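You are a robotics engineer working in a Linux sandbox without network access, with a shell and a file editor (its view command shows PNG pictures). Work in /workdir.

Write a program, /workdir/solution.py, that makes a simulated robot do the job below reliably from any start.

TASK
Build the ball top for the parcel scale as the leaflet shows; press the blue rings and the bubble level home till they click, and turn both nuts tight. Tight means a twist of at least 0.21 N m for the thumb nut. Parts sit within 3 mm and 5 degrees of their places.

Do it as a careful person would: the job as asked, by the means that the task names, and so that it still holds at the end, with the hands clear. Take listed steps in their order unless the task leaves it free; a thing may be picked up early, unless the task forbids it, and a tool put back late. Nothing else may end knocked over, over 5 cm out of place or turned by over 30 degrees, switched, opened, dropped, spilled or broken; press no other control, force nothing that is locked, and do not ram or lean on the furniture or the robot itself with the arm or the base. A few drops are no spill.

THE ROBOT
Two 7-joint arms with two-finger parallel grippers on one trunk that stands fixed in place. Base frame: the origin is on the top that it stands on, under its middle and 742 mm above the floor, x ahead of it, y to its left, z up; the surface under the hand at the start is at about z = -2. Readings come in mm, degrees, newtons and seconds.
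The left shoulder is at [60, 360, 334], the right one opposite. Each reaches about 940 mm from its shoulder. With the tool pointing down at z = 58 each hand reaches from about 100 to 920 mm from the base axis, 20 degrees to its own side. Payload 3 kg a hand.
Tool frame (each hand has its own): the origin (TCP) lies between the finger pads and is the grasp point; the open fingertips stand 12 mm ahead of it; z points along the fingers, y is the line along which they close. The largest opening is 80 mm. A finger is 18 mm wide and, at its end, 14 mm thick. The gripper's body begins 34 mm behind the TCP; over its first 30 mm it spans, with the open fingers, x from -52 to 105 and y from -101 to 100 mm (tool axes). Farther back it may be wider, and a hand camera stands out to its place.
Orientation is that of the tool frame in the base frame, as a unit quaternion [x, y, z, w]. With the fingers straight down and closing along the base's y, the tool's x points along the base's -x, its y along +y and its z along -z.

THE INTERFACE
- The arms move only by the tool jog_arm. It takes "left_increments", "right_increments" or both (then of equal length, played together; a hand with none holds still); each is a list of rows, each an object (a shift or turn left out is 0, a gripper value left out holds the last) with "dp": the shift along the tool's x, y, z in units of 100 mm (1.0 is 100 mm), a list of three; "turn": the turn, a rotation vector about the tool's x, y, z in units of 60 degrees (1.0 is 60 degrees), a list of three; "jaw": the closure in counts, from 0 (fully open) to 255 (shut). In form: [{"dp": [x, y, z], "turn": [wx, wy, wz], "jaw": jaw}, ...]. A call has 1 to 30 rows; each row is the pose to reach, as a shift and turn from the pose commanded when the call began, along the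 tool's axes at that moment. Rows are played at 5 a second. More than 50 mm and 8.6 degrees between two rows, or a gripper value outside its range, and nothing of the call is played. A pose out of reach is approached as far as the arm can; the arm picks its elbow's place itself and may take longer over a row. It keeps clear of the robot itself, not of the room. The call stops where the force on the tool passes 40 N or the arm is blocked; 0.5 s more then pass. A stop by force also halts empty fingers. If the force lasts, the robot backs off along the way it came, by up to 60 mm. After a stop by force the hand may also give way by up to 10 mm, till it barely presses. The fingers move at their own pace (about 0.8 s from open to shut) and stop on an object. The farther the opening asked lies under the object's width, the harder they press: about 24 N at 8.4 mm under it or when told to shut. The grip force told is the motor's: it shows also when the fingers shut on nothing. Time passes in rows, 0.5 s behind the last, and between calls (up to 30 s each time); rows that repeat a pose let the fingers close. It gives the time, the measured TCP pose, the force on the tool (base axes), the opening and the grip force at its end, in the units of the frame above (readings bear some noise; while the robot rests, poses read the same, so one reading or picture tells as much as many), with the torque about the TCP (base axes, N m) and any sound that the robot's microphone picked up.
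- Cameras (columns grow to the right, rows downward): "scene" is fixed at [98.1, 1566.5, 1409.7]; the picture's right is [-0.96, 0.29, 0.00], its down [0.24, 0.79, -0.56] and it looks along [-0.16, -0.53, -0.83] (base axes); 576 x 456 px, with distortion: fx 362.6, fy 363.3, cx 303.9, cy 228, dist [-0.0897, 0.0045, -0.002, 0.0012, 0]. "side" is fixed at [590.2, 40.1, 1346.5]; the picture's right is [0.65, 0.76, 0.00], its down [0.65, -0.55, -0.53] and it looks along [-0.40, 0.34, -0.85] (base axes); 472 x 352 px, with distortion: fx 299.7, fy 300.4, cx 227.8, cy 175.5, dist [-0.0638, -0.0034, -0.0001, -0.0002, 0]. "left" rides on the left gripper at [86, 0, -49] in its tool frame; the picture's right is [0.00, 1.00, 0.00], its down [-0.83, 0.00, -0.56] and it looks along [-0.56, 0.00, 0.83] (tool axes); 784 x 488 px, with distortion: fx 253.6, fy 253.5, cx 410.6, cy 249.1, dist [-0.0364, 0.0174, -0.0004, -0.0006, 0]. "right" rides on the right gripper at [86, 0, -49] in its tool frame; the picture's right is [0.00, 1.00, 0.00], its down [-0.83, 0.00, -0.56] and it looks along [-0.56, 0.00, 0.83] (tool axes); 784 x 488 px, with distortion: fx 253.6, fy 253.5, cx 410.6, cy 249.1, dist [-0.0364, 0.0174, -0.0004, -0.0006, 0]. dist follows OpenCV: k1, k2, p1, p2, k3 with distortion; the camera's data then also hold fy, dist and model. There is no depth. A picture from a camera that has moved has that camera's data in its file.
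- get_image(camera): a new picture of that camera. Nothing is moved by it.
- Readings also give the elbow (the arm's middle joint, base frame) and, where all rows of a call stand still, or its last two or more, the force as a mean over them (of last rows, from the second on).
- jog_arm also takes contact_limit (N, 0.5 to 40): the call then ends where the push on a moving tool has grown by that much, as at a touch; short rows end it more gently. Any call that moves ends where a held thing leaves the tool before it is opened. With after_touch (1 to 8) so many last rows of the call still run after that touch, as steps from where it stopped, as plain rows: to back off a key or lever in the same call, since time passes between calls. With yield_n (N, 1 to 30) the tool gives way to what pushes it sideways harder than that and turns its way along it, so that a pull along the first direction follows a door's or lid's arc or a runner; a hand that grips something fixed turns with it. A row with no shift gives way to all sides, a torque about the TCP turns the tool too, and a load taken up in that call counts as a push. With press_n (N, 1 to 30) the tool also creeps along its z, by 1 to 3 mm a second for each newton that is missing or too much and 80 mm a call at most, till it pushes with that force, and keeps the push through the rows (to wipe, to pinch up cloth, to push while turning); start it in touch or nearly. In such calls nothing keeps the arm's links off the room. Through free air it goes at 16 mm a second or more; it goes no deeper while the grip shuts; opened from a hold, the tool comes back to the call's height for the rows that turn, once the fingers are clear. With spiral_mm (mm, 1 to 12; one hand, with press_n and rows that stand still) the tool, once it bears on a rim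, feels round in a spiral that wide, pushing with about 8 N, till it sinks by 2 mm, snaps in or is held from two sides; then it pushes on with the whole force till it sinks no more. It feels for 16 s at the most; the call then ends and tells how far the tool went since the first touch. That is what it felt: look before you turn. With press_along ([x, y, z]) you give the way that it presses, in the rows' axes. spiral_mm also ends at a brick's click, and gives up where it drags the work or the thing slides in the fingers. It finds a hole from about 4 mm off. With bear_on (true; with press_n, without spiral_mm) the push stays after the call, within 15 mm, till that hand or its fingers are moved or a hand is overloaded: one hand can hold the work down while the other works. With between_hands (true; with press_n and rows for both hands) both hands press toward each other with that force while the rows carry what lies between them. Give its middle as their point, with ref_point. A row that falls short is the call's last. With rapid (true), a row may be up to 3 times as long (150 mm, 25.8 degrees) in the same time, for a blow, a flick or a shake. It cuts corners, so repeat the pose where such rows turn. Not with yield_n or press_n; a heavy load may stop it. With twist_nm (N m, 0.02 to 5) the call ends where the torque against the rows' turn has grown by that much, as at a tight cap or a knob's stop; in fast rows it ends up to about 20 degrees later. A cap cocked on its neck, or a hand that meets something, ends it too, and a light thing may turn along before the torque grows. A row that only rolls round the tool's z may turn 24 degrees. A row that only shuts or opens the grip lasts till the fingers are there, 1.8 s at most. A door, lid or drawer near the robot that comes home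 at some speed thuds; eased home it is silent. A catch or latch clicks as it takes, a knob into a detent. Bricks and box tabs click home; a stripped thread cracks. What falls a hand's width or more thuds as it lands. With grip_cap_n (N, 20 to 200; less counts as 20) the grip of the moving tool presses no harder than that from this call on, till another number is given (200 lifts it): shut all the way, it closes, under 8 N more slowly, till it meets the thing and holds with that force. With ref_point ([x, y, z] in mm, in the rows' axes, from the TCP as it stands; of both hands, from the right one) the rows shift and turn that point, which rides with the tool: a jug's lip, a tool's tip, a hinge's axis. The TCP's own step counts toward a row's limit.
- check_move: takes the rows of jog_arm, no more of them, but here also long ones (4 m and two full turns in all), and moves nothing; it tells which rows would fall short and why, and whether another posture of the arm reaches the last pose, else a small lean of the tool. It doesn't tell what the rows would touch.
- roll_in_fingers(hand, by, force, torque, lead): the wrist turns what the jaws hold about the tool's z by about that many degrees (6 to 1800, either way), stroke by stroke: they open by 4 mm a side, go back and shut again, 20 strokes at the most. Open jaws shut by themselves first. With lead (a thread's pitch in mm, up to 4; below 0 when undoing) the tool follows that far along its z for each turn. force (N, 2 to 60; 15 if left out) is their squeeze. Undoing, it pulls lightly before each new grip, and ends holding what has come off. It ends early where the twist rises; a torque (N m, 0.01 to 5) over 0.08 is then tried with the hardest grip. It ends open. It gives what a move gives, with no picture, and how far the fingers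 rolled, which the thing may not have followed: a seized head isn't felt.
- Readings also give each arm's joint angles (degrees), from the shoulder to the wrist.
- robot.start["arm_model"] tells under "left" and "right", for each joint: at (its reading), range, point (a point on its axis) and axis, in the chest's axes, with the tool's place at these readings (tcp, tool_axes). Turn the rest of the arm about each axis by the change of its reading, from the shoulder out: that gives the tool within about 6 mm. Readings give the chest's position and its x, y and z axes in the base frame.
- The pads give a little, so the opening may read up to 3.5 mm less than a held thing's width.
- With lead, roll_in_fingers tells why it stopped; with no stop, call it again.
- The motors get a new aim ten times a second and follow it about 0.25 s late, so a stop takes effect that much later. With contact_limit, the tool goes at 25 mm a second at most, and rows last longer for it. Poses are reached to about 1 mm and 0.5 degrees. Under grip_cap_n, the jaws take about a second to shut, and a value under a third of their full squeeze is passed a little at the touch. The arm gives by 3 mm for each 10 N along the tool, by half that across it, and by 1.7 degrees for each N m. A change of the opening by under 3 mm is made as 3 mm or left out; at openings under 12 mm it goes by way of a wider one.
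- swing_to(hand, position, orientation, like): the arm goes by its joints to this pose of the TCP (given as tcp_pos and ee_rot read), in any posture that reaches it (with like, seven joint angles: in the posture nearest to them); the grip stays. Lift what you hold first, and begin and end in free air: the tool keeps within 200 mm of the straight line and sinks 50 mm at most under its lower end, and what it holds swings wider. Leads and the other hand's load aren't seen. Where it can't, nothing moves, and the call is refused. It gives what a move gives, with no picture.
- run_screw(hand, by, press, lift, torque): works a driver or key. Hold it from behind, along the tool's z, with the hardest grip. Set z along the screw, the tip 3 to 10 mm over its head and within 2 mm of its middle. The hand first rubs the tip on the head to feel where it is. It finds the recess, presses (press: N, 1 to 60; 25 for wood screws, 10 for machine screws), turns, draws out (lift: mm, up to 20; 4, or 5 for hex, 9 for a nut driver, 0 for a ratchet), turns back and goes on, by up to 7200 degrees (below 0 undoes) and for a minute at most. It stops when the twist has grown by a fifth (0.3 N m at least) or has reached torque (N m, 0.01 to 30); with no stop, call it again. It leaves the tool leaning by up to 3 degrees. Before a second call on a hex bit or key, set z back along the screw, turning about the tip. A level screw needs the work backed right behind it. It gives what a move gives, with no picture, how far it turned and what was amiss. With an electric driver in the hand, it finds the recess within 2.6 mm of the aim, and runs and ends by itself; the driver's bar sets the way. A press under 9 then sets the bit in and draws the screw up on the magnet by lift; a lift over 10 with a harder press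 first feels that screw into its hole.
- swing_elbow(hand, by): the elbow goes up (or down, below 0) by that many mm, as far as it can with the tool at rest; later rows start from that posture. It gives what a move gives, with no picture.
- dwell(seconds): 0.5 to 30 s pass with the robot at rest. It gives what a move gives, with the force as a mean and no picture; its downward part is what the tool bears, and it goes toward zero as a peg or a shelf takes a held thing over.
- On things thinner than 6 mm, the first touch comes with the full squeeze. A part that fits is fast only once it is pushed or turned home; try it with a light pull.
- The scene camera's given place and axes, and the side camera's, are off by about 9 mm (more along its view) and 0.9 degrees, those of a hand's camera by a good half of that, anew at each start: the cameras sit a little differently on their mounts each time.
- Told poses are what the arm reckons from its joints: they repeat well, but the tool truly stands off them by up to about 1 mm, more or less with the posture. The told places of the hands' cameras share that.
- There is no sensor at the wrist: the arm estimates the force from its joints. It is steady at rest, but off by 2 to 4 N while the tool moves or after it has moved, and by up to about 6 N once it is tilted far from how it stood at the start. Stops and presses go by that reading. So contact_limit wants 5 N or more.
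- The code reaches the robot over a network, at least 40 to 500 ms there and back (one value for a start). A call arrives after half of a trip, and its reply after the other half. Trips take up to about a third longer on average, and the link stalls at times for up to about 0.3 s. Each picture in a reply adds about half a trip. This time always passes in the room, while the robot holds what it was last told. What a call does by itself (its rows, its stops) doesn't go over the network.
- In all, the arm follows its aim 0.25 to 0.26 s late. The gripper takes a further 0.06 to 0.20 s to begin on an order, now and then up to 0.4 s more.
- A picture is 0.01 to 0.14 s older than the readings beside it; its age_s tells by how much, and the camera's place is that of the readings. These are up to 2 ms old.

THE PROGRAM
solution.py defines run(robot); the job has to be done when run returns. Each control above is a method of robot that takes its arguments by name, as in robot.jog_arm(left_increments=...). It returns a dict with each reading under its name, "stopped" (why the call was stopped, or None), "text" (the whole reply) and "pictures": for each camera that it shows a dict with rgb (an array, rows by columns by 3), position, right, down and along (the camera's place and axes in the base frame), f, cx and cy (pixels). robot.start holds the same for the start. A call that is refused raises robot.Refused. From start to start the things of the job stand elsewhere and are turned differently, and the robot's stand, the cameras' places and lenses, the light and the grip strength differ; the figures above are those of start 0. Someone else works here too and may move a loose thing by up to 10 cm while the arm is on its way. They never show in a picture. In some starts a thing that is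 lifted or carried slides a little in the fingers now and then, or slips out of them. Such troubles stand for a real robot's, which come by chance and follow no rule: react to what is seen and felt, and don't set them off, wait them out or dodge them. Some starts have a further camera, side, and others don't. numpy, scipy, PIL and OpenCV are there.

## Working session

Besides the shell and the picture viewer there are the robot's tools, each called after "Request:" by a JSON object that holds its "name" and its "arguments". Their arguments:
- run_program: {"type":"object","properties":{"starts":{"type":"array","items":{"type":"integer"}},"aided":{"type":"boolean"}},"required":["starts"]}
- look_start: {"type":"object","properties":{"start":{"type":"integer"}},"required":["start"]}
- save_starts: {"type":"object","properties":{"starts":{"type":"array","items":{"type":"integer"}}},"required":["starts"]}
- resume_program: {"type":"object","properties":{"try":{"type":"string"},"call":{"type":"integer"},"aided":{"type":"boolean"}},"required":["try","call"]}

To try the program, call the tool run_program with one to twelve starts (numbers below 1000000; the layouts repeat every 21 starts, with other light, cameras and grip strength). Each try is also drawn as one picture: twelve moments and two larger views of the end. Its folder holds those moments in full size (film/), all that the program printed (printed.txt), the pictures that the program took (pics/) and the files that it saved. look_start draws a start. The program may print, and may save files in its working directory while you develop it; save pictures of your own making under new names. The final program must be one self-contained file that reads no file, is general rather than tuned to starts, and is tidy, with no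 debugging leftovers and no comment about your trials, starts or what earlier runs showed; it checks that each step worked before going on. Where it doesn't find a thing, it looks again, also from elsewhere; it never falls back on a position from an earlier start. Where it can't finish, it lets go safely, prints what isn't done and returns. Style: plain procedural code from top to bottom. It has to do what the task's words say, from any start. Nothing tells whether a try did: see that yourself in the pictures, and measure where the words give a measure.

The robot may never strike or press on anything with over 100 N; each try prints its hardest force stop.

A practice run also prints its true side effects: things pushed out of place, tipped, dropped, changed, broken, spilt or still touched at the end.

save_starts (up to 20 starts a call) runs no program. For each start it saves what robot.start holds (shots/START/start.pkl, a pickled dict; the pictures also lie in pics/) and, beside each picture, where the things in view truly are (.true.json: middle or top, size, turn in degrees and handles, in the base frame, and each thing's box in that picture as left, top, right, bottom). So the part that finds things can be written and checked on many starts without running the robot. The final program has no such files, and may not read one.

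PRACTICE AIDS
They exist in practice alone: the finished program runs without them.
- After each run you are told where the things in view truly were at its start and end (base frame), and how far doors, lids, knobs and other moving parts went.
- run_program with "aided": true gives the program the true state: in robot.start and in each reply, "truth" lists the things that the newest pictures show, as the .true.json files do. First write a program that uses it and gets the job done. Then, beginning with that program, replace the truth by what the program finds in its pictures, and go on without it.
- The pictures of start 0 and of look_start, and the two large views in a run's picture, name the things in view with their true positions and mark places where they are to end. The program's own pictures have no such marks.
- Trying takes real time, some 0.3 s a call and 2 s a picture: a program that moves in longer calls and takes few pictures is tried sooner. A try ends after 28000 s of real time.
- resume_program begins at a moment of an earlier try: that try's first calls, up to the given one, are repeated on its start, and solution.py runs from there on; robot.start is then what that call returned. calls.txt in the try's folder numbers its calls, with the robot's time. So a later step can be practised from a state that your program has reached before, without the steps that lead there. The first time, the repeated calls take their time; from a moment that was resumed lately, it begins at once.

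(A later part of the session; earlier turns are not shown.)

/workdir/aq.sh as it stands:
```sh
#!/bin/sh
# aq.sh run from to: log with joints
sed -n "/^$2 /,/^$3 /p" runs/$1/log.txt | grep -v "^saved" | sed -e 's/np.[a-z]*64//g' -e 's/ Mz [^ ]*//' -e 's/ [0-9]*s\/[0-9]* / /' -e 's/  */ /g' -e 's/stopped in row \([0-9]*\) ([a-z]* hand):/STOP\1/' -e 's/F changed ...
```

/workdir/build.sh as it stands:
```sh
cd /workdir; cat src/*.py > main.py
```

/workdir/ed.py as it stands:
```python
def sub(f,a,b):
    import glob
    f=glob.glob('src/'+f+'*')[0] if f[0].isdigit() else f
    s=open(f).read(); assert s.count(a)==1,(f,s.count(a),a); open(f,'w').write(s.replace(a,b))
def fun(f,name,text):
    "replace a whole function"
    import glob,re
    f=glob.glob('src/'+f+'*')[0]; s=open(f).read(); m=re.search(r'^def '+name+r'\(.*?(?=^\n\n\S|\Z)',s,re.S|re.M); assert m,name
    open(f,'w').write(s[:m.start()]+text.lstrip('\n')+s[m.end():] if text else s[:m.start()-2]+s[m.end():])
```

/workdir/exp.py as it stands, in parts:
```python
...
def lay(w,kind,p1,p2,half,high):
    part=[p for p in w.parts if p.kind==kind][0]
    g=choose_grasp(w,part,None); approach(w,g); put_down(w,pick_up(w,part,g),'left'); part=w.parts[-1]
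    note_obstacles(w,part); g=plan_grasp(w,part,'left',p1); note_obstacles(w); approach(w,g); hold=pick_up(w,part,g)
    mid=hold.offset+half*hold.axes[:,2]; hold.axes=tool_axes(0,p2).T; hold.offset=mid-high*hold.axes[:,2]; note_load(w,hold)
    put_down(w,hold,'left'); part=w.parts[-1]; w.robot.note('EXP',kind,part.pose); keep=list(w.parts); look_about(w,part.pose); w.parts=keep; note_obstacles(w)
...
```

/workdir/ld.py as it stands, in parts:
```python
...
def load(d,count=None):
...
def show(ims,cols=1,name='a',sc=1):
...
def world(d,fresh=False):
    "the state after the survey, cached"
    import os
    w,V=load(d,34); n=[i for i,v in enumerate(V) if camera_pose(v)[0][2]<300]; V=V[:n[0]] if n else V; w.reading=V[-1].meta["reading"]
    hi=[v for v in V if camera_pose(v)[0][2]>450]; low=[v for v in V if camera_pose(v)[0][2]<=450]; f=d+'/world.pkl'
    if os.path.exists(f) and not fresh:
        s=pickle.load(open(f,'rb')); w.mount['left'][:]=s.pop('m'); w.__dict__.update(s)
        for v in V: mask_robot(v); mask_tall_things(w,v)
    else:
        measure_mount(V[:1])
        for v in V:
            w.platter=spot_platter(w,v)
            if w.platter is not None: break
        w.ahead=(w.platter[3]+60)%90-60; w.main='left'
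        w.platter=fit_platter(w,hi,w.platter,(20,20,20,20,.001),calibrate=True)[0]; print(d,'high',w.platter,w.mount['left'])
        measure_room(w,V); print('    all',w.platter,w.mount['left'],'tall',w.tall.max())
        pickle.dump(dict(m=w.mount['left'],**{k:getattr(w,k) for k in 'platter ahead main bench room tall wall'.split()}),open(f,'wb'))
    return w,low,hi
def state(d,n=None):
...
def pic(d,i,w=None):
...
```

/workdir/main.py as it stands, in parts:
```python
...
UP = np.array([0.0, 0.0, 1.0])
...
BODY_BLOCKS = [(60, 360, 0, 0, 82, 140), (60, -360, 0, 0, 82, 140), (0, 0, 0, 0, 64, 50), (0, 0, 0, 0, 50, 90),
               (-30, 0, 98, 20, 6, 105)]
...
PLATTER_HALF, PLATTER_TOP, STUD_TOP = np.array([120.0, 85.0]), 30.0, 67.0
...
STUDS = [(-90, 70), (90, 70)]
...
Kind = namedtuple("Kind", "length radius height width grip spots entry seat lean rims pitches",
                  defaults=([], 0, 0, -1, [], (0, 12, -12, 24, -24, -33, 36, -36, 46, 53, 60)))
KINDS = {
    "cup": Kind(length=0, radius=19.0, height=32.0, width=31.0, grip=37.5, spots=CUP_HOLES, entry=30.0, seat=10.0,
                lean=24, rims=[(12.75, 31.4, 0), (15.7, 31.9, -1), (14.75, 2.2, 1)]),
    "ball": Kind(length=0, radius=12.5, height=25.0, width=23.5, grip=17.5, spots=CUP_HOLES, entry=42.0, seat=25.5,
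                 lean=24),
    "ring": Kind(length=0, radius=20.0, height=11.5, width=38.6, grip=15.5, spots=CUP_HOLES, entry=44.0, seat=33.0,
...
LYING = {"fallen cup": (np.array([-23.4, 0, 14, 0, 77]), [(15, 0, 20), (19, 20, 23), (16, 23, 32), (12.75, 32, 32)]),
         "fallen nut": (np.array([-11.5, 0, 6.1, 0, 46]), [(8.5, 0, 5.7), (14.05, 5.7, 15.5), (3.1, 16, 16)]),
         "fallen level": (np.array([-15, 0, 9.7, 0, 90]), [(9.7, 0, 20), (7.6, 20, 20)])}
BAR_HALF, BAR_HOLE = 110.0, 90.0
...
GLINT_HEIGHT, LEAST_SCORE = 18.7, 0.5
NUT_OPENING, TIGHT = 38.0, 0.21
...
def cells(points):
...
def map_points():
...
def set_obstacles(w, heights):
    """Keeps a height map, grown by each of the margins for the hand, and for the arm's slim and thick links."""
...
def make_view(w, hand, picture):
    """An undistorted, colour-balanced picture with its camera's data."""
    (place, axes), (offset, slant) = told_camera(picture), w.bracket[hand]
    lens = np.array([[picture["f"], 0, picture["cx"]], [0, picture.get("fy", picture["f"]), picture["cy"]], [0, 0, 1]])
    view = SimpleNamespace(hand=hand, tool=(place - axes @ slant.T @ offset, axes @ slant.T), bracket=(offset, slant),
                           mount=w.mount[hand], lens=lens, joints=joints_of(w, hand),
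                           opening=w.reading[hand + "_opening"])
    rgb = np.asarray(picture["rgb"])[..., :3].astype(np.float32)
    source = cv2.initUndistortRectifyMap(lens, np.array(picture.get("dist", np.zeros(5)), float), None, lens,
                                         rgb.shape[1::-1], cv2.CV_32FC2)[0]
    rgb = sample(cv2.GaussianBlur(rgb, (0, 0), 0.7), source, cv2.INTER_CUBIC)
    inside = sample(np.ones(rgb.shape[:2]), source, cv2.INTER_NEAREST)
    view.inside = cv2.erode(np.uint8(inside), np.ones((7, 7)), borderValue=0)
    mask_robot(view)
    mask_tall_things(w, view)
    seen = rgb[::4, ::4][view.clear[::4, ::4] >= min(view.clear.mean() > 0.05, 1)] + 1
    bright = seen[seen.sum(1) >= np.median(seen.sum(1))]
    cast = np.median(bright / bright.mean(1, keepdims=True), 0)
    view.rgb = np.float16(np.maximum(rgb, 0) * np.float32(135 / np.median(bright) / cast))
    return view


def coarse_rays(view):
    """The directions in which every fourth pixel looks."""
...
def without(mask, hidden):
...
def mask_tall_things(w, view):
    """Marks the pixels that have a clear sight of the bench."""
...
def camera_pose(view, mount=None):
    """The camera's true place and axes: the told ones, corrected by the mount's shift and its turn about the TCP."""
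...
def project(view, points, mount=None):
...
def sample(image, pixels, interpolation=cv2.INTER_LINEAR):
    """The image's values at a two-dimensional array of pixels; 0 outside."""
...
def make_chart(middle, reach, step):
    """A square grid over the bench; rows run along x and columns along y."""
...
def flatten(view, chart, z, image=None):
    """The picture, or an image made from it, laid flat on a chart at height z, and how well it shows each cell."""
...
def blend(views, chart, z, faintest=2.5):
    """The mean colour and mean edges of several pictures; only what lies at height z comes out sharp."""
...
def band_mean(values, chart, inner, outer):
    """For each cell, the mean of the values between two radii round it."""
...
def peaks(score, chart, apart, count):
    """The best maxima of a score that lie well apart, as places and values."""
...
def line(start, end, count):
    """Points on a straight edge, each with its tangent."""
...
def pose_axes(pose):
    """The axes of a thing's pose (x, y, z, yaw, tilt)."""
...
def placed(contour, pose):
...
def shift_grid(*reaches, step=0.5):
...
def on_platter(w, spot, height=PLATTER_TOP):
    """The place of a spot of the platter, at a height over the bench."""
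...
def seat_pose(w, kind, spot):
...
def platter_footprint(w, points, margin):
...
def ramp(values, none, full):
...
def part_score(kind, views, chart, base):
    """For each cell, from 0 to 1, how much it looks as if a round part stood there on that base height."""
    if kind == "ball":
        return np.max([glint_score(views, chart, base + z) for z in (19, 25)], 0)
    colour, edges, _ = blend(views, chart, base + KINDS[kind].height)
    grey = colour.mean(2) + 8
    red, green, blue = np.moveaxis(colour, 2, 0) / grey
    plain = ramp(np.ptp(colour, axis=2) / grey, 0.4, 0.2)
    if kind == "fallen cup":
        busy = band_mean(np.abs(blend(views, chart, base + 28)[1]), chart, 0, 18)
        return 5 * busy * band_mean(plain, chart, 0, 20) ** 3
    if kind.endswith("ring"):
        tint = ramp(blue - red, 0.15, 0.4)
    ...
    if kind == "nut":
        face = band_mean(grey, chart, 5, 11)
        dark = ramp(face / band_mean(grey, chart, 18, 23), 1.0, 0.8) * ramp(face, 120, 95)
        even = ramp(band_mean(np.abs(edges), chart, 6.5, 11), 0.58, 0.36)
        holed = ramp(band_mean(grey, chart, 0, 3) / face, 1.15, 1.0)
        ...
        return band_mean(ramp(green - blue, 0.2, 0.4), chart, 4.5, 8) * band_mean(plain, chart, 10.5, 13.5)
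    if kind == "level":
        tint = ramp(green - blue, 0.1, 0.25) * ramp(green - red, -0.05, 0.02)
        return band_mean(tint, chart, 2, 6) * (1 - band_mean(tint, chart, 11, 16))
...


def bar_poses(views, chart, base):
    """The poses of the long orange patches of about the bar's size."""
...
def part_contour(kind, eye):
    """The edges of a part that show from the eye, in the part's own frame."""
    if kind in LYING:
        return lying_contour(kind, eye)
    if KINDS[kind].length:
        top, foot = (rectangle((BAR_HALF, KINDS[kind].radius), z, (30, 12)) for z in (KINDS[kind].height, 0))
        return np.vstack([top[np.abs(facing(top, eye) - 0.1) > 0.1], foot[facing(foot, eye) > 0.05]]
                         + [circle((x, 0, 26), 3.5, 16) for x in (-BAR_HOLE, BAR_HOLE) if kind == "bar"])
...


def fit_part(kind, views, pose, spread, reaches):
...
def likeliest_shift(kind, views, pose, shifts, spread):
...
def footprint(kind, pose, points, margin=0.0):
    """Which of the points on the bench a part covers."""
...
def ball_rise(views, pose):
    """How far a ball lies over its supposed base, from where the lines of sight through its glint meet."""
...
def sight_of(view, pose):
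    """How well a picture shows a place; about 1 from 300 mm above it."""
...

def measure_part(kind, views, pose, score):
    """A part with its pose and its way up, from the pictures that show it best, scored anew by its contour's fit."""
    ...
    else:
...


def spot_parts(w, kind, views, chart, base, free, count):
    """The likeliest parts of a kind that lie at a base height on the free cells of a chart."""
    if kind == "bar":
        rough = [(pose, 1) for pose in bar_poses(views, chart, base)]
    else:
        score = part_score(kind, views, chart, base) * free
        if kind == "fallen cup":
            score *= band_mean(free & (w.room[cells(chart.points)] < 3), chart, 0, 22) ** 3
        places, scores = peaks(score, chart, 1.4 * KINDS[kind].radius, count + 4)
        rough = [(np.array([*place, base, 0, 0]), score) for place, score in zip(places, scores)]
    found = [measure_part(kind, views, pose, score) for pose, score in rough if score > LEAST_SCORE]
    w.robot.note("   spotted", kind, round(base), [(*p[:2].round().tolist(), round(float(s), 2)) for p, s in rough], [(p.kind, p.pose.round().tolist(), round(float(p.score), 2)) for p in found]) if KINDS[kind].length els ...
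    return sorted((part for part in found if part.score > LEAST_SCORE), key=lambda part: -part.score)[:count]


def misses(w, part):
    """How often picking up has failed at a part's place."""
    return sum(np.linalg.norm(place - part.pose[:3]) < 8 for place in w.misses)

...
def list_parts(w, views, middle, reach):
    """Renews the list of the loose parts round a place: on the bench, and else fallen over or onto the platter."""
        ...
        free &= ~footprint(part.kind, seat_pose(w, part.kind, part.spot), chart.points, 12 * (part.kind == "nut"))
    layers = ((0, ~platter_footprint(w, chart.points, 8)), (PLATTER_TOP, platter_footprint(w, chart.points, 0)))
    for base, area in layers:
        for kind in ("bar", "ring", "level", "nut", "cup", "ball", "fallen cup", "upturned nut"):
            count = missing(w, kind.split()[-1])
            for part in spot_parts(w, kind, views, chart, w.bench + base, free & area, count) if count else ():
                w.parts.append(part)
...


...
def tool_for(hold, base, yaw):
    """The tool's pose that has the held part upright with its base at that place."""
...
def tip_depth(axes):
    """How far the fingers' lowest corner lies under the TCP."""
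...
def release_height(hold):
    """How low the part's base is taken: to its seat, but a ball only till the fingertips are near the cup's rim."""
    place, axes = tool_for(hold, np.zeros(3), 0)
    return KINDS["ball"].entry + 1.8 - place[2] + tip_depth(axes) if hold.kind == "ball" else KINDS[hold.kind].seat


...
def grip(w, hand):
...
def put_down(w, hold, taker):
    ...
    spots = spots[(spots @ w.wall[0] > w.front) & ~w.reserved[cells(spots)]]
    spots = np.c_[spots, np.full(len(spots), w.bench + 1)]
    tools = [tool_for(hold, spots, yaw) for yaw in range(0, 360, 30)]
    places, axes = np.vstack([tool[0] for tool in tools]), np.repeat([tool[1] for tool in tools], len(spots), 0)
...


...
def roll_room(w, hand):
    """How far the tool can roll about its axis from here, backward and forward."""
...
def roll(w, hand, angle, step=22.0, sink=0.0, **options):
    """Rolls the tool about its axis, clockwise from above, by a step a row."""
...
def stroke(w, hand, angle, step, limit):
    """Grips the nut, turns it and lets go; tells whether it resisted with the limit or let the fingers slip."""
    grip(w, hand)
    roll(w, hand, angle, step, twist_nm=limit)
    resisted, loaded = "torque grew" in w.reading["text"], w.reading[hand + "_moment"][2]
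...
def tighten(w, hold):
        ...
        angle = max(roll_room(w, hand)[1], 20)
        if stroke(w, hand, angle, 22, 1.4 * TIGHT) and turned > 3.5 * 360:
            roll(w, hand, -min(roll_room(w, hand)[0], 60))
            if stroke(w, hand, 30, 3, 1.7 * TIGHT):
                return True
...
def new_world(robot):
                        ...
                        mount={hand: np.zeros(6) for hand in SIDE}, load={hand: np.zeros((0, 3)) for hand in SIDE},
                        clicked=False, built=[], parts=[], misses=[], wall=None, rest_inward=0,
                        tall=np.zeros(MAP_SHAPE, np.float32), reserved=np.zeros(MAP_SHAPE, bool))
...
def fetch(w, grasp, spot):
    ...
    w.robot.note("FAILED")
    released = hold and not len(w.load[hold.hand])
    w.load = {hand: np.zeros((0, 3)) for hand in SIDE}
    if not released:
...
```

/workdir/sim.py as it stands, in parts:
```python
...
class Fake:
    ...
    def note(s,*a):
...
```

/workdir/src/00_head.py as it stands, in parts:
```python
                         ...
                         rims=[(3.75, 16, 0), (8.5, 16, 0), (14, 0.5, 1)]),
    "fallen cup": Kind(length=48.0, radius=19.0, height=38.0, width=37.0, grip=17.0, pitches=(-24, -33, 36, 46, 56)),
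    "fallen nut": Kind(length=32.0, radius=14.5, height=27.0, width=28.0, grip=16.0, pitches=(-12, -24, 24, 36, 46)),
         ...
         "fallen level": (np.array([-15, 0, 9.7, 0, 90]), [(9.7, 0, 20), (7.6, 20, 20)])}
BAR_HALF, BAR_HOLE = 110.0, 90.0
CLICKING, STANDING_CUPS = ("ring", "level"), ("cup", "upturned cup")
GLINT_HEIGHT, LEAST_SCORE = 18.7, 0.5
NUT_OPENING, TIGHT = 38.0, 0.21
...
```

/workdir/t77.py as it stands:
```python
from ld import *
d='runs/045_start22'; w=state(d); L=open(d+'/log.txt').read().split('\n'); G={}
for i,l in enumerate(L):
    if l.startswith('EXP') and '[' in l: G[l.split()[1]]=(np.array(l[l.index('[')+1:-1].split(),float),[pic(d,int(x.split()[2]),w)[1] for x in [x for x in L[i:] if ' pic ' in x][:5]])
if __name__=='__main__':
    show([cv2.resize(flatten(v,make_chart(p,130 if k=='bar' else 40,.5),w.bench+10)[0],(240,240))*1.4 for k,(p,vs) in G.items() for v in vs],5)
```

View /workdir/v/a.png

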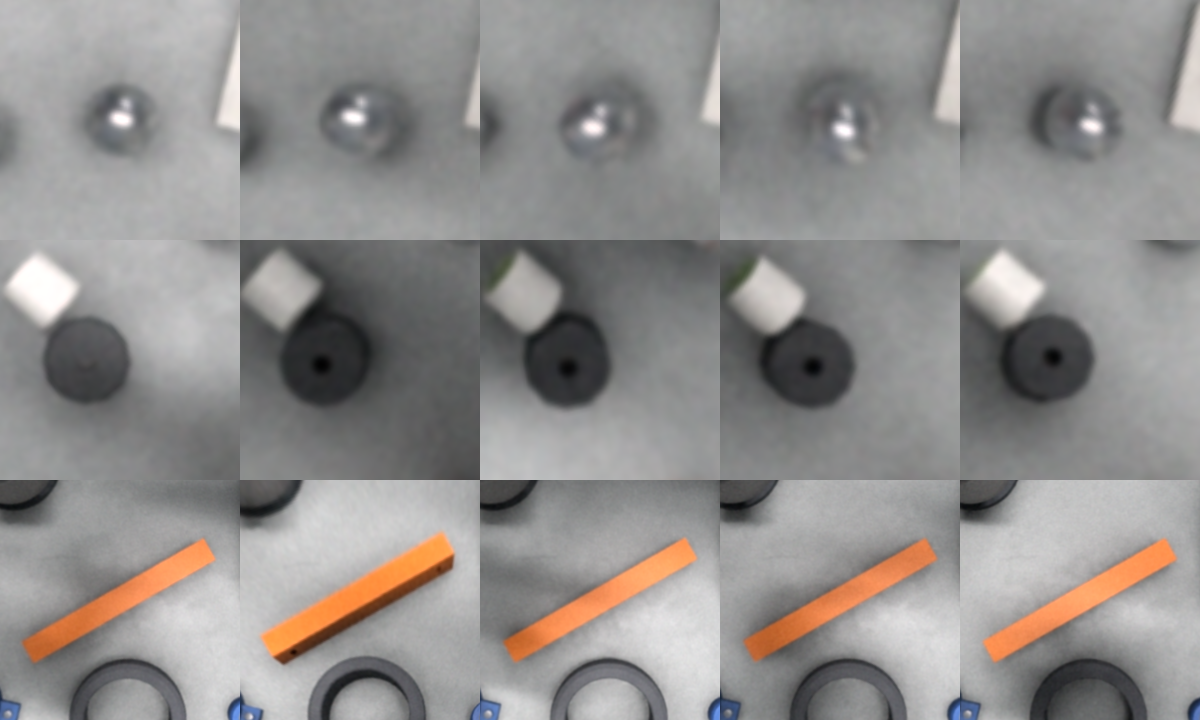

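```bash
cd /workdir && sh aq.sh 045_start22 91 102 170; sh aq.sh 045_start22 130 146 150;  sh aq.sh 045_start22 176 209 130
```

```text
91 swing l [480.4 696. 98.6] F [-1 0 -1] op 32.3 q [-50 46 1 88 26 96 23] dq 1
92 pic 1 left
 seen again level 0.9 0.97 [0. 0.3 0.]
93 l [480.5 696.4 53.6] F [-2 0 1] op 32.3 q [-49 52 1 86 26 93 22] 
94 l [480.3 695.8 45.3] F [-1 1 2] op 32.3 q [-49 52 1 86 27 92 22] 
95 l conta=6 [480.1 695.6 18.2] F [0 0 1] op 32.3 q [-49 56 1 85 27 90 21] 
96 l [480.1 695.7 18.1] F [-1 0 1] op 18.3 q [-49 56 1 84 27 91 21] 
97 l [480.7 695.4 98.1] F [-1 2 1] op 18.3 q [-49 46 0 88 27 96 23] 
EXP level [510.8 243.5 -5.6 0. 0.]
98 l [480.8 695.5 98.] F [-1 2 1] op 79.9 q [-50 46 0 88 27 96 23] heard: thud
99 swing l [552. 549. 131.5] F [-1 2 2] op 79.9 q [-28 36 0 98 18 87 15] dq 1
100 swing l [576.4 390.1 167.6] F [-1 0 -1] op 79.9 q [-7 25 0 107 9 79 8] dq 0
101 swing l [550.7 233.6 206.3] F [0 2 -1] op 79.9 q [14 14 1 116 0 72 0] dq 1
102 pic 2 left
130 pic 8 left
 seen again nut 0.83 0.83 [2.1 1.5 0.]
131 l [482.3 698.6 47.3] F [-1 0 1] op 41.6 q [-38 37 -1 108 4 59 4] 
132 l [482.1 698.6 40.] F [-1 0 2] op 41.6 q [-38 38 -1 108 4 59 4] 
133 l conta=6 [482.8 698.9 13.2] F [-2 2 1] op 41.6 q [-38 41 -1 106 4 56 4] 
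134 l [482.9 699. 13.2] F [-2 2 1] op 27.9 q [-38 41 -1 106 4 56 4] 
135 l [483.2 698.6 93.1] F [-1 2 -2] op 27.9 q [-38 32 -2 109 4 64 4] 
136 swing l [479.4 703.2 94.3] F [-2 -1 0] op 27.9 q [-44 28 0 116 20 53 -147] dq 1
137 l [480. 702.8 29.8] F [-1 0 2] op 27.9 q [-44 36 1 115 20 47 -149] 
138 l conta=6 [479.9 702.9 13.8] F [-1 0 2] op 27.9 q [-44 38 2 114 21 46 -150] STOP9 touch
139 l [479.9 702.9 13.8] F [-1 0 1] op 37.0 q [-44 38 2 114 21 46 -150] 
140 l [478.8 703.1 94.4] F [-2 -1 -2] op 37.0 q [-44 28 1 116 19 53 -147] 
EXP nut [479.8 696.5 -7.1 -90. 0.]
141 l [479. 703.1 94.4] F [-2 -1 -2] op 79.6 q [-44 28 1 116 19 53 -147] 
142 swing l [489.8 705.4 113.9] F [-1 1 -1] op 79.6 q [-42 27 -1 113 16 58 -118] dq 2
143 swing l [498.3 708.7 135.4] F [-1 0 -2] op 79.6 q [-42 27 0 110 12 62 -89] dq 1
144 swing l [504.7 711.9 157.6] F [-1 0 0] op 79.6 q [-39 27 -2 106 9 68 -60] dq 2
145 swing l [508.6 716.8 180.5] F [-2 -2 -2] op 79.6 q [-39 26 -1 102 4 72 -29] dq 1
146 swing l [511.8 722. 205.3] F [-2 -1 -3] op 79.6 q [-36 26 -2 99 1 77 -1] dq 3
176 pic 15 left
 seen again fallen bar 1.0 0.92 [0.2 0.3 -0. 0. -0.]
177 l [459.9 808.8 45.5] F [-1 -1 1] op 31.7 q [-48 35 0 115 0 30 -78] 
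178 l [459.1 808.4 37.6] F [0 -1 0] op 31.7 q [-48 36 0 115 0 29 -78] 
179 l conta=6 [459.1 808.3 15.9] F [-1 -1 1] op 31.7 q [-48 39 0 114 0 27 -78] 
180 l [459.1 808.3 16.1] F [-1 -2 2] op 19.6 q [-48 39 0 114 0 27 -78] 
181 l [459.1 808.1 95.2] F [0 -1 -3] op 19.6 q [-48 29 0 116 0 35 -78] 
182 swing l [457.7 808.4 355.3] F [0 0 -3] op 19.6 q [-48 8 -1 105 0 67 -78] dq 1
183 swing l [515.6 665.2 238.3] F [-1 0 -2] op 19.6 q [-57 12 23 117 -3 61 -62] dq 2
184 swing l [520.2 499.7 167.1] F [-2 1 -1] op 19.6 q [-66 14 48 130 -6 54 -47] dq 3
185 swing l [477.7 343.4 142.4] F [0 2 -2] op 19.6 q [-78 18 75 143 -9 46 -31] dq 2
186 swing l [398.1 222.2 146.3] F [-1 1 -2] op 19.6 q [-88 24 100 156 -16 40 -12] dq 2
187 swing l [432.9 142.9 170.6] F [-3 2 -3] op 19.6 q [-76 44 85 157 -32 18 3] dq 1
188 swing l [405.3 58.7 189.9] F [-1 2 0] op 19.6 q [-64 66 69 157 -50 -4 21] dq 0
189 swing l [319.7 -0.2 209.4] F [-1 2 0] op 19.6 q [-60 96 58 164 -41 -17 9] dq 29
190 r [274.7 -359.6 671.8] F [2 0 0] op 60.1 q [0 -45 0 105 0 120 0] 
191 swing r [434. -9.6 316.3] F [2 -1 0] op 60.1 q [39 -5 4 127 0 58 -137] dq 4
192 r conta=10 [434.3 -9.8 216.5] F [1 0 1] op 60.1 q [39 3 4 133 0 44 -137] 
193 r [434.3 -9.7 216.5] F [1 1 1] op 26.0 q [39 3 4 133 0 43 -137] 
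194 l [319.9 -0.1 209.4] F [0 3 0] op 59.6 q [-60 96 58 164 -42 -17 9] 
195 l [319.9 99.7 209.7] F [-3 1 0] op 59.6 q [-64 77 49 152 -118 -30 86] 
196 swing l [462.7 253.9 86.7] F [-4 0 1] op 59.6 q [-50 36 34 144 -100 -20 70] dq 3
197 swing l [559.4 368.6 83.9] F [-2 -1 0] op 59.6 q [-42 25 29 138 -84 4 60] dq 2
198 swing l [614.7 470.5 170.3] F [-1 -2 -2] op 59.6 q [-36 14 26 132 -69 28 49] dq 0
199 swing l [609.2 517.1 297.9] F [1 -1 -2] op 59.6 q [-34 3 26 125 -53 52 38] dq 6
200 swing l [552.8 500.3 416.3] F [1 0 -1] op 59.6 q [-19 -8 15 119 -36 75 26] dq 0
201 swing l [275.1 360. 671.9] F [1 -1 -1] op 59.6 q [0 -45 0 105 0 120 0] dq 0
EXP bar right
202 swing r [200.1 42.8 91.2] F [2 0 1] op 26.0 q [71 9 0 151 -1 20 -48] dq 1
203 r [200.6 42.1 26.2] F [2 -1 1] op 26.0 q [70 21 0 149 -2 10 -47] 
204 r conta=6 [200.4 42.6 10.9] F [2 -1 2] op 26.0 q [70 24 0 148 -2 8 -47] STOP9 touch
205 r [200.5 42.7 11.2] F [2 -1 1] op 35.0 q [70 24 1 148 -2 8 -48] 
206 r [199.7 41.8 91.6] F [2 0 0] op 35.0 q [68 9 3 151 -1 20 -48] 
EXP bar [155.2 121.4 -6.4 119.9 0.]
207 swing r [434.9 -97.4 432.4] F [1 1 1] op 35.0 q [34 -18 1 124 -1 75 -24] dq 0
208 swing r [274.1 -360.5 672.] F [3 1 0] op 35.0 q [0 -45 0 105 0 120 0] dq 0
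209 l [275. 359.9 671.9] F [0 -1 -1] op 79.6 q [0 -45 0 105 0 120 0] 
```

```bash
cd /workdir && python - <<'E'
from ed import *
sub('70','''    spots = np.c_[spots, np.full(len(spots), w.bench + 1)]
''','''    place, axes = tool_for(hold, np.zeros(3), 0)
    spots = np.c_[spots, np.full(len(spots), w.bench + max(1, 6 + tip_depth(axes) - place[2]))]
''')
sub('00','''    "fallen cup": Kind(''','''    "upturned level": Kind(length=0, radius=10.0, height=20.0, width=18.8, grip=22.0,
                           rims=[(9.7, 20, -1), (9.7, 0.3, 1)]),
    "fallen cup": Kind(''')
sub('00','''BAR_HALF, BAR_HOLE''','''# The shapes that are looked for, in this order, each with the others that may be mistaken for it.
LOOKALIKES = {"bar": [], "ring": ["upturned ring"], "level": [], "nut": ["fallen nut"], "cup": ["upturned cup"],
              "ball": [], "fallen cup": [], "upturned nut": ["fallen nut"], "fallen nut": ["nut"],
              "fallen level": ["upturned level"]}
BAR_HALF, BAR_HOLE''')
sub('60','''        for kind in ("bar", "ring", "level", "nut", "cup", "ball", "fallen cup", "upturned nut"):''','''        for kind in LOOKALIKES:''')
sub('60','''    if kind == "level":
        tint''','''    if kind in LYING:
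        contrast = band_mean(grey, chart, 0, 8) / band_mean(grey, chart, 18, 23)
        return ramp(contrast, *((1.1, 1.5) if kind == "fallen level" else (0.9, 0.5))) * band_mean(plain, chart, 0, 8)
    if kind == "level":
        tint''')
fun('60','measure_part','''
def greenness(views, point):
    """How much greener than blue a point looks in the picture where it does so most."""
    return max(sample(view.rgb, project(view, point[None, None]))[0, 0] @ [0, 1, -1] for view in views)


def measure_part(kind, views, pose, score):
    """A part with its pose, from the pictures that show it best, and scored anew by how well its contour fits."""
    sights = np.array([sight_of(view, pose) for view in views])
    near = [views[k] for k in np.argsort(-sights)[:8 if kind == "ball" else 5] if sights[k] >= sights.max() / 8]
    if kind == "ball":
        pose = likeliest_shift(kind, near, pose + [0, 0, ball_rise(near, pose), 0, 0], shift_grid(6, 6, 0), 5)[0]
    elif kind == "bar":
        shifts = (shift_grid(16, 10, 16, step=2) + 16 * UP) @ pose_axes(pose).T
        tried = [(shape, *likeliest_shift(shape, near, pose + [0, 0, 0, 0, tilt], shifts, 20))
                 for shape in ("bar", "fallen bar") for tilt in range(-18, 19, 6)]
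        fits = [(shape, fit_part(shape, near, guess, (4, 4, 4, 6, 6), (4, 3, 2, 2))[0])
                for shape, guess, _ in sorted(tried, key=lambda found: -found[2])[:6]]
        kind, pose = max(fits, key=lambda found: likeliest_shift(found[0], near, found[1], np.zeros((1, 3)), 1)[1])
    elif kind in LYING:
        shifts = shift_grid(KINDS[kind].radius + 1, KINDS[kind].radius + 1, 0, step=1)
        tried = [likeliest_shift(kind, near, pose + [0, 0, 0, yaw, 0], shifts, 60) for yaw in range(0, 360, 12)]
        pose = fit_part(kind, near, max(tried, key=lambda found: found[1])[0], (2, 2, 1, 10, 0.01), (2, 2))[0]
    else:
        pose = fit_part(kind, near, pose, (4, 4, 1, 6, 0.01), (3, 2, 2))[0]
    fit = likeliest_shift(kind, near[:5], pose, shift_grid(1, 1, 0), 5)[1]
    if kind == "fallen level":
        foot, top = placed(placed(line((0, 0, -10), (0, 0, 30), 2), LYING[kind][0]), pose)[:, 0]
        if greenness(near, foot) > greenness(near, top):
            pose = np.array([*(foot + top - pose[:3])[:2], pose[2], pose[3] + 180, 0])
    score = fit if kind.endswith("bar") else 2.3 * fit if kind == "fallen cup" else 0.35 * score + 0.9 * fit
    return SimpleNamespace(kind=kind, pose=pose, score=score)
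''')
fun('60','spot_parts','''
def spot_parts(w, kind, views, chart, base, free, count):
    """The likeliest parts of a kind on the free cells of a chart; after a drop they may lie another way up."""
    if kind == "bar":
        rough = [(pose, 1) for pose in bar_poses(views, chart, base)]
    else:
        score = part_score(kind, views, chart, base) * free
        if not KINDS[kind].spots:
            score *= band_mean(w.room[cells(chart.points)] < 3, chart, 0, KINDS[kind].radius) ** 3
        places, scores = peaks(score, chart, 1.4 * KINDS[kind].radius, count + 4)
        rough = [(np.array([*place, base, 0, 0]), score) for place, score in zip(places, scores)]
    shapes = [kind] + LOOKALIKES[kind] * (kind.split()[-1] in w.dropped)
    found = [max((measure_part(shape, views, pose, score) for shape in shapes),
                 key=lambda part: part.score + 0.07 * (part.kind == kind))
             for pose, score in rough if score > LEAST_SCORE]
    w.robot.note("   spotted", kind, round(base), [(*p[:2].round().tolist(), round(float(s), 2)) for p, s in rough], [(p.kind, p.pose.round().tolist(), round(float(p.score), 2)) for p in found]) if " " in kind or kind in w.dropped else 0
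    return sorted((part for part in found if part.score > LEAST_SCORE), key=lambda part: -part.score)[:count]
''')
sub('90','clicked=False, built=[], parts=[], misses=[], wall','clicked=False, built=[], parts=[], misses=[], dropped=set(), wall')
sub('90','''    released = hold and not len(w.load[hold.hand])
''','''    w.dropped.add(kind)
    released = hold and not len(w.load[hold.hand])
''')
E
sh build.sh; cat > t78.py <<'E'
from t77 import *
w.robot.note=print; w.dropped={'level','nut','cup','ring'}
def go(w,vs,p,kinds):
    w.robot.note=print; w.dropped=set(kinds); t=time.time(); w.parts=[q for q in w.parts if np.linalg.norm(q.pose[:2]-p[:2])<200 or q.kind not in kinds]; list_parts(w,vs,np.array(p),260); print('==',time.time()-t,[(q.kind,q.pose.round().tolist(),round(float(q.score),2)) for q in w.parts if q.kind.split()[-1] in kinds])
go(w,G['nut'][1],G['nut'][0],['level'])
d='runs/044_start126'; w=state(d,637); w.parts=[]; go(w,[pic(d,i,w)[1] for i in range(149,154)],[463,696,0],['nut'])
w.parts=[]; go(w,[pic(d,i,w)[1] for i in range(157,162)],[456,385,0],['nut'])
E
python t78.py
```

```text
   spotted level -6 [(571.0, 949.0, 0.2), (649.0, 468.0, 0.02), (645.0, 447.0, 0.0), (570.0, 789.0, 0.0), (572.0, 866.0, 0.0)] []
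   spotted fallen level -6 [(455.0, 670.0, 1.0), (464.0, 669.0, 0.96), (692.0, 868.0, 0.84), (740.0, 906.0, 0.83), (221.0, 438.0, 0.79)] [('fallen level', [453.0, 666.0, -6.0, 229.0, 0.0], 0.98), ('fallen level', [453.0, 666.0, -6.0, 229.0, 0.0], 0.97), ('fallen level', [671.0, 857.0, -6.0, 528.0, 0.0], 0.45), ('fallen level', [738.0, 903.0, -6.0, 69.0, 0.0], 0.37), ('fallen level', [215.0, 450.0, -6.0, 327.0, -0.0], 0.35)]
== 17.682538270950317 [('fallen level', [453.0, 666.0, -6.0, 229.0, 0.0], 0.98)]
   spotted nut -1 [(462.0, 677.0, 0.85), (631.0, 454.0, 0.18), (708.0, 854.0, 0.17), (426.0, 935.0, 0.16), (650.0, 476.0, 0.1)] [('fallen nut', [463.0, 674.0, -1.0, 266.0, 0.0], 0.97)]
== 4.3392980098724365 [('fallen nut', [463.0, 674.0, -1.0, 266.0, 0.0], 0.97)]
   spotted nut -1 [(613.0, 357.0, 0.24), (607.0, 326.0, 0.24), (314.0, 159.0, 0.2), (285.0, 161.0, 0.19), (611.0, 296.0, 0.17)] []
   spotted upturned nut -1 [(519.0, 495.0, 0.17), (512.0, 477.0, 0.13), (522.0, 574.0, 0.1), (522.0, 529.0, 0.09), (504.0, 449.0, 0.08)] []
   spotted fallen nut -1 [(303.0, 179.0, 1.0), (318.0, 176.0, 1.0), (697.0, 225.0, 1.0), (712.0, 223.0, 1.0), (272.0, 178.0, 0.94)] [('fallen nut', [304.0, 164.0, -1.0, 253.0, -0.0], 0.58), ('fallen nut', [308.0, 160.0, -1.0, 254.0, 0.0], 0.6), ('fallen nut', [682.0, 214.0, -1.0, 156.0, -0.0], 0.38), ('fallen nut', [724.0, 211.0, -1.0, 73.0, 0.0], 0.41), ('fallen nut', [266.0, 167.0, -1.0, 309.0, 0.0], 0.7)]
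== 8.862446546554565 [('fallen nut', [266.0, 167.0, -1.0, 309.0, 0.0], 0.7)]
```

```bash
cd /workdir && python - <<'E'
from ed import *
sub('60','''w.room[cells(chart.points)] < 3, chart, 0, KINDS[kind].radius) ** 3''','''w.room[cells(chart.points)] < 3, chart, 0, KINDS[kind].radius + 3) ** 3''')
sub('60','2.3 * fit if','3.6 * fit if')
sub('60','''    return sorted((part for part in found if part.score > LEAST_SCORE), key=lambda part: -part.score)[:count]
''','''    found = [part for part in found if part.score > (LEAST_SCORE if KINDS[kind].spots else LEAST_FALLEN_SCORE)]
    return sorted(found, key=lambda part: -part.score)[:count]
''')
sub('00','GLINT_HEIGHT, LEAST_SCORE = 18.7, 0.5','GLINT_HEIGHT, LEAST_SCORE, LEAST_FALLEN_SCORE = 18.7, 0.5, 0.8')
fun('40','mask_tall_things','''
def clear_sight(w, view, heights, lowest):
    """The pixels whose sight reaches down to a height without meeting the things of a height map."""
    eye, rays = camera_pose(view)[0], coarse_rays(view)
    run, hidden = rays[..., :2] / np.maximum(-rays[..., 2:], 0.05), rays[..., 2] > -0.1
    for height in np.arange(lowest, min(eye[2] - w.bench, heights.max()), 10):
        hidden |= heights[cells(eye[:2] + run * (eye[2] - w.bench - height))] > height
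    return without(view.uncovered, hidden)
''')
sub('40','    mask_tall_things(w, view)\n','    view.clear = clear_sight(w, view, w.tall, 50)\n')
sub('55','        mask_tall_things(w, view)\n','        view.clear = clear_sight(w, view, w.tall, 50)\n')
fun('60','note_obstacles','''
def work_heights(w, loose):
    """A height map of the platter with all that is built in, and of some loose parts."""
    points = map_points()
    heights = PLATTER_TOP * platter_footprint(w, points, 1)
    for stud in STUDS:
        heights[np.linalg.norm(points - on_platter(w, stud)[:2], axis=2) < 5] = STUD_TOP
    for part in w.built:
        part.pose = seat_pose(w, part.kind, part.spot)
    for part in loose + w.built:
        covered = footprint(part.kind, part.pose, points, 1)
        heights[covered] = np.maximum(heights[covered], part.pose[2] - w.bench + KINDS[part.kind].height)
    return heights


def note_obstacles(w, but=None):
    """Renews the height map from the room, the robot's body, the platter and all the parts but one."""
    heights = np.maximum(w.room, work_heights(w, [part for part in w.parts if part is not but])).clip(2.5)
    points = map_points()
    for x, y, length, width, rounding, top in BODY_BLOCKS:
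        heights[np.linalg.norm((np.abs(points - [x, y]) - [length, width]).clip(0), axis=2) < rounding] = top - w.bench
    set_obstacles(w, heights)
''')
sub('60','''    layers = ((0, ~platter_footprint(w, chart.points, 8)), (PLATTER_TOP, platter_footprint(w, chart.points, 0)))
    for base, area in layers:
''','''    work = work_heights(w, [])
    beside = [SimpleNamespace(**{**vars(view), "clear": view.clear * clear_sight(w, view, work, 24)}) for view in views]
    for base, area, seen in ((0, ~platter_footprint(w, chart.points, 8), beside if w.dropped else views),
                             (PLATTER_TOP, platter_footprint(w, chart.points, 0), views)):
''')
sub('60','spot_parts(w, kind, views, chart, w.bench + base','spot_parts(w, kind, seen, chart, w.bench + base')
sub('ld.py','mask_tall_things(w,v)','v.clear=clear_sight(w,v,w.tall,50)')
E
sh build.sh; cat >> t78.py <<'E'
w.parts=[]; go(w,[pic(d,i,w)[1] for i in range(162,167)],w.platter,['nut'])
w.parts=[]; vs=[pic(d,i,w)[1] for i in range(167,187)]; go(w,vs,w.platter,['nut'])
vs=[pic(d,i,w)[1] for i in range(157,167)]+vs[8:18]
show([cv2.resize(flatten(v,make_chart(np.array([519,495]),40,.5),w.bench+10)[0],(200,200))*1.4 for v in vs],5)
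E
python t78.py
```

```text
   spotted level -6 [(571.0, 949.0, 0.2), (649.0, 468.0, 0.02), (645.0, 447.0, 0.0), (570.0, 789.0, 0.0), (572.0, 866.0, 0.0)] []
   spotted fallen level -6 [(290.0, 441.0, 1.0), (294.0, 468.0, 1.0), (298.0, 486.0, 1.0), (302.0, 501.0, 1.0), (302.0, 517.0, 1.0)] [('fallen level', [279.0, 452.0, -6.0, 338.0, -0.0], 0.48), ('fallen level', [285.0, 479.0, -6.0, 109.0, 0.0], 0.49), ('fallen level', [287.0, 492.0, -6.0, 158.0, 0.0], 0.49), ('fallen level', [295.0, 510.0, -6.0, 290.0, 0.0], 0.44), ('fallen level', [295.0, 538.0, -6.0, 433.0, 0.0], 0.48)]
   spotted level 24 [(504.0, 612.0, 0.0), (500.0, 575.0, 0.0), (507.0, 593.0, 0.0), (500.0, 553.0, 0.0), (202.0, 418.0, 0.0)] []
   spotted fallen level 24 [(326.0, 438.0, 0.39), (313.0, 478.0, 0.3), (324.0, 538.0, 0.24), (476.0, 438.0, 0.22), (428.0, 451.0, 0.2)] []
== 10.478192329406738 []
   spotted nut -1 [(462.0, 677.0, 0.85), (631.0, 454.0, 0.18), (708.0, 854.0, 0.17), (426.0, 935.0, 0.16), (650.0, 476.0, 0.1)] [('fallen nut', [463.0, 674.0, -1.0, 266.0, 0.0], 0.97)]
== 4.486669540405273 [('fallen nut', [463.0, 674.0, -1.0, 266.0, 0.0], 0.97)]
   spotted nut -1 [(519.0, 496.0, 0.57), (613.0, 357.0, 0.24), (607.0, 326.0, 0.24), (314.0, 159.0, 0.2), (285.0, 161.0, 0.19)] [('nut', [519.0, 497.0, -1.0, 0.0, -0.0], 0.82)]
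== 1.952685832977295 [('nut', [519.0, 497.0, -1.0, 0.0, -0.0], 0.82)]
   spotted nut -1 [(518.0, 496.0, 0.32), (611.0, 347.0, 0.27), (640.0, 614.0, 0.21), (606.0, 316.0, 0.21), (536.0, 558.0, 0.19)] []
   spotted upturned nut -1 [(514.0, 493.0, 0.02), (538.0, 572.0, 0.0), (485.0, 380.0, 0.0), (596.0, 340.0, 0.0), (603.0, 496.0, 0.0)] []
   spotted fallen nut -1 [(476.0, 368.0, 1.0), (482.0, 392.0, 1.0), (488.0, 412.0, 1.0), (493.0, 433.0, 1.0), (498.0, 455.0, 1.0)] [('fallen nut', [492.0, 352.0, -1.0, 2.0, 0.0], 0.49), ('fallen nut', [486.0, 383.0, -1.0, 193.0, -0.0], 0.43), ('fallen nut', [493.0, 412.0, -1.0, 193.0, -0.0], 0.44), ('fallen nut', [500.0, 441.0, -1.0, 193.0, -0.0], 0.44), ('fallen nut', [499.0, 440.0, -1.0, 193.0, -0.0], 0.44)]
   spotted nut 29 [(465.0, 585.0, 0.11), (308.0, 404.0, 0.09), (353.0, 603.0, 0.07), (323.0, 482.0, 0.06), (455.0, 531.0, 0.06)] []
   spotted upturned nut 29 [(461.0, 366.0, 0.3), (439.0, 376.0, 0.27), (495.0, 502.0, 0.25), (489.0, 474.0, 0.24), (510.0, 578.0, 0.24)] []
   spotted fallen nut 29 [(473.0, 589.0, 0.37), (363.0, 494.0, 0.21), (496.0, 501.0, 0.2), (428.0, 397.0, 0.19), (309.0, 408.0, 0.19)] []
== 19.10537362098694 []
   spotted nut -1 [(518.0, 497.0, 0.72), (616.0, 375.0, 0.25), (634.0, 454.0, 0.19), (608.0, 332.0, 0.19), (599.0, 302.0, 0.17)] [('nut', [519.0, 496.0, -1.0, 0.0, 0.0], 0.92)]
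== 4.687833786010742 [('nut', [519.0, 496.0, -1.0, 0.0, 0.0], 0.92)]
```

View /workdir/v/a.png

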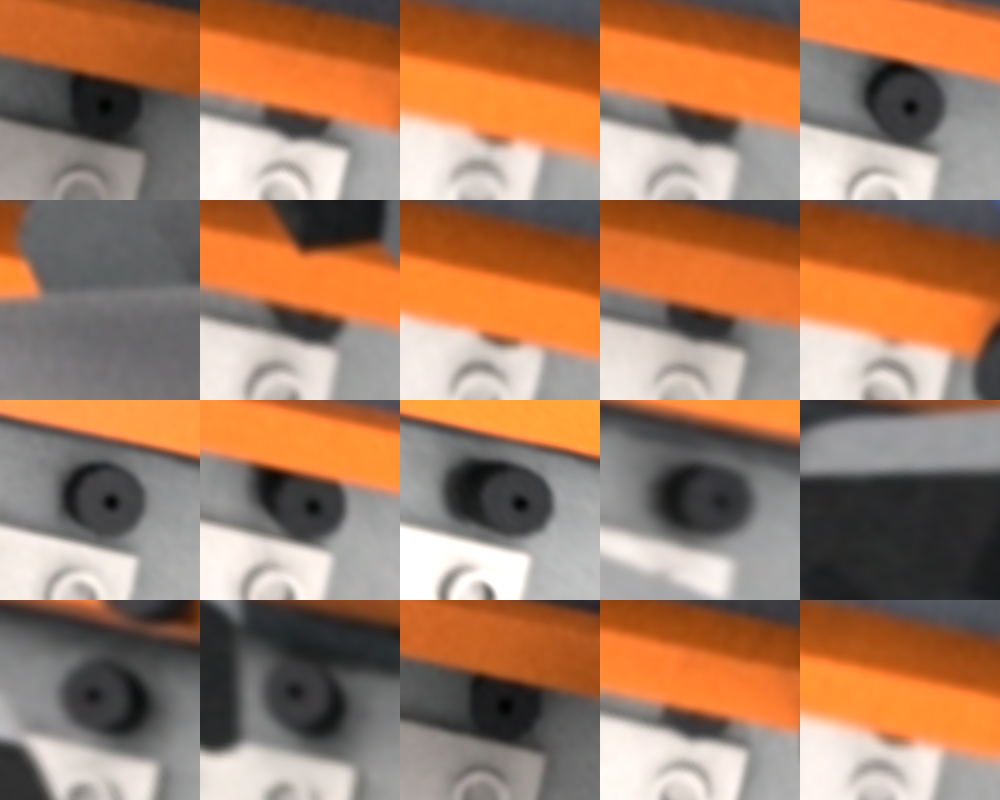

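```bash
cd /workdir && python - <<'E'
from ed import *
sub('60','colour, edges, _ = blend(views, chart, base + KINDS[kind].height)','colour, edges, seen = blend(views, chart, base + KINDS[kind].height)')
sub('60','''        return ramp(contrast, *((1.1, 1.5) if kind == "fallen level" else (0.9, 0.5))) * band_mean(plain, chart, 0, 8)
''','''        blob = ramp(contrast, 1.1, 1.5) if kind == "fallen level" else ramp(contrast, 0.9, 0.5)
        return blob * band_mean(plain, chart, 0, 8) * band_mean(seen > 0.01, chart, 0, 23) ** 5
''')
sub('80','''    """Grips the nut, turns it and lets go; tells whether it resisted with the limit or let the fingers slip."""
    grip(w, hand)
''','''    """Turns the gripped nut and lets go; tells whether it resisted with the limit or let the fingers slip."""
''')
sub('80','''        if stroke(w, hand, angle, 22, 1.4 * TIGHT) and turned > 3.5 * 360:
            roll(w, hand, -min(roll_room(w, hand)[0], 60))
''','''        if grip(w, hand) < nut.width - 4:
            break
        if stroke(w, hand, angle, 22, 1.4 * TIGHT) and turned > 3.5 * 360:
            roll(w, hand, -min(roll_room(w, hand)[0], 60))
            grip(w, hand)
''')
E
sh build.sh; python t78.py | grep ==; grep -h -A1 "spira=" runs/04[04]_*/log.txt | grep "   in" | tr -s ' ' | tr '\n' ';'; for k in cup ball ring level bar; do echo; echo $k; grep -h "held $k" runs/04[04]_*/log.txt | awk '{print $3}' | sort -n | head -8| tr '\n' ' '; done
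```

```text
== 13.748975276947021 [('fallen level', [453.0, 666.0, -6.0, 229.0, 0.0], 0.98)]
== 4.121515512466431 [('fallen nut', [463.0, 674.0, -1.0, 266.0, 0.0], 0.97)]
== 1.8655776977539062 [('nut', [519.0, 497.0, -1.0, 0.0, -0.0], 0.82)]
== 0.9879014492034912 []
== 4.342282056808472 [('nut', [519.0, 496.0, -1.0, 0.0, 0.0], 0.92)]
 in [-1.4 0. 10.3]; in [ 0. -0. 20.1]; in [ 0.6 -0.9 10.2]; in [ 0.9 -0.4 29.9]; in [-0.5 -0.1 13.9]; in [-1.3 0. 10.8]; in [-0.4 0.6 10.2]; in [-6.5 0.8 25.4]; in [ 0.5 -0.1 10.3]; in [-0.3 0.1 33.6]; in [ 0.9 -0.8 28.7]; in [-1.6 0. 10.1]; in [ 3.2 4.4 63.8]; in [ 0.2 -0.2 9.9]; in [-1.3 0. 10.1]; in [ 1.8 0.4 21.3];
cup
0.56 0.59 0.6 0.6 0.61 0.62 0.62 0.64 
ball
0.16 0.17 0.23 0.26 0.27 0.27 0.29 0.31 
ring
0.53 0.54 0.55 0.59 0.6 0.61 0.61 0.62 
level
0.44 0.44 0.47 0.47 0.51 0.51 0.53 0.54 
bar
0.24 0.26 0.29 0.33 0.34 0.35 0.36 0.36 
```

```bash
cd /workdir; tail -3 runs/045_start22/calls.txt; grep "^219 " runs/045_start22/log.txt; grep "^218 " runs/045_start22/log.txt | cut -c1-60; grep -n "grip(w, hand)" src/80_place.py; sh aq.sh 044_start113 470 492 170
```

```text
218 343.5 s swing_to
219 343.6 s get_image
220 352.5 s swing_to
219 pic 20 left
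218 344s/206 swing l [211.2 123.1 201.7] F [-2 -1 -2] Mz -0.
166:        if grip(w, hand) < nut.width - 4:
170:            grip(w, hand)
470 l conta=6 [524.6 290. 14.2] F [-3 -1 1] op 32.0 q [8 28 0 144 1 0 -96] 
471 l [524.5 290. 13.8] F [-2 0 1] op 20.0 q [8 28 1 144 1 1 -96] 
472 l [524.2 290. 94.8] F [-2 0 -2] op 20.0 q [7 13 1 148 0 12 -95] 
473 swing l [422.2 123.6 114.9] F [-3 0 0] op 20.0 q [32 5 1 153 0 19 -114] dq 1
474 swing l [270.2 28.4 131.9] F [-3 -1 -1] op 20.0 q [43 -2 15 158 2 25 -136] dq 15
475 pic 98 left
 held bar 0.24 [0.6 0.2 1.4] [-0.1 -0.2]
 platter 0.91 [-0.3 -0.4 0.3 -0.]
476 l [270.2 28.2 98.] F [-2 -2 0] op 20.0 q [42 4 15 157 -3 19 -132] 
477 pic 99 left
 held bar 0.26 [0.5 0. 0.1] [-0. -0.]
 platter 0.9 [0.4 -0.2 0.3 0.1]
478 l [271.7 27.4 91.8] F [-2 -1 1] op 20.0 q [42 6 14 157 -6 17 -130] 
479 l [271.7 27.7 84.5] F [-2 -2 1] op 20.0 q [43 7 13 157 -8 16 -129] 
 off [-0.3 -0.2 3.8]
480 l conta=6 [271.7 27.7 79.5] F [-3 -2 1] op 20.0 q [43 8 13 157 -9 15 -128] STOP4 touch
481 l conta=6 [271.6 27.8 79.5] F [-4 -1 5] op 20.0 q [43 8 13 157 -9 15 -128] STOP2 touch
 base 65.8
482 l press=4 spira=3 [270.5 28.7 68.2] F [-2 -1 1] op 20.0 q [44 10 12 157 -12 13 -126] the left tool went since the first touch: [-1.4, 1.2, -11.2] STOP8 it sank and be
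483 l conta=6 [270.5 28.6 68.2] F [-3 -1 1] op 20.0 q [43 10 12 157 -12 13 -126] STOP3 touch
 base 54.5
484 l press=4 spira=4 [270. 28.1 42.4] F [-4 -1 2] op 20.0 q [48 16 6 154 -19 11 -119] the left tool went since the first touch: [-0.5, -0.8, -25.7] STOP8 it sank and bea
 in [0.9 -0.8 28.7]
485 l [270. 28.1 42.3] F [-3 -1 1] op 29.0 q [48 16 6 154 -19 11 -118] 
486 l [270. 27.7 131.2] F [-3 1 0] op 29.0 q [43 -2 15 157 -3 26 -131] 
487 pic 100 left
 platter 0.91 [-0. 0.7 -0.5 -0.1]
 check bar (0, 70) 0.75
STEP nut (-90, 70) [334.4 -113.4 -7.3] left 0.2 True 41.0 pitch 0 [0 0 18 0 140] 0 [(5), (5)] [0. 0. 80.]
488 l [270.2 27.5 130.8] F [-3 1 0] op 41.0 q [43 -2 15 157 -3 26 -131] 
489 swing l [334.5 -113.7 90.1] F [-5 -2 0] op 41.0 q [62 23 -2 128 2 29 -162] dq 2
490 pic 101 left
 seen again nut 0.73 0.72 [-0.2 0.2 0.]
491 l [334.8 -113.3 45.4] F [-4 -2 1] op 41.0 q [61 29 -1 126 1 24 -161] 
492 l [333.6 -113.6 37.] F [-4 -2 0] op 41.0 q [61 30 -1 126 1 23 -161] 
```

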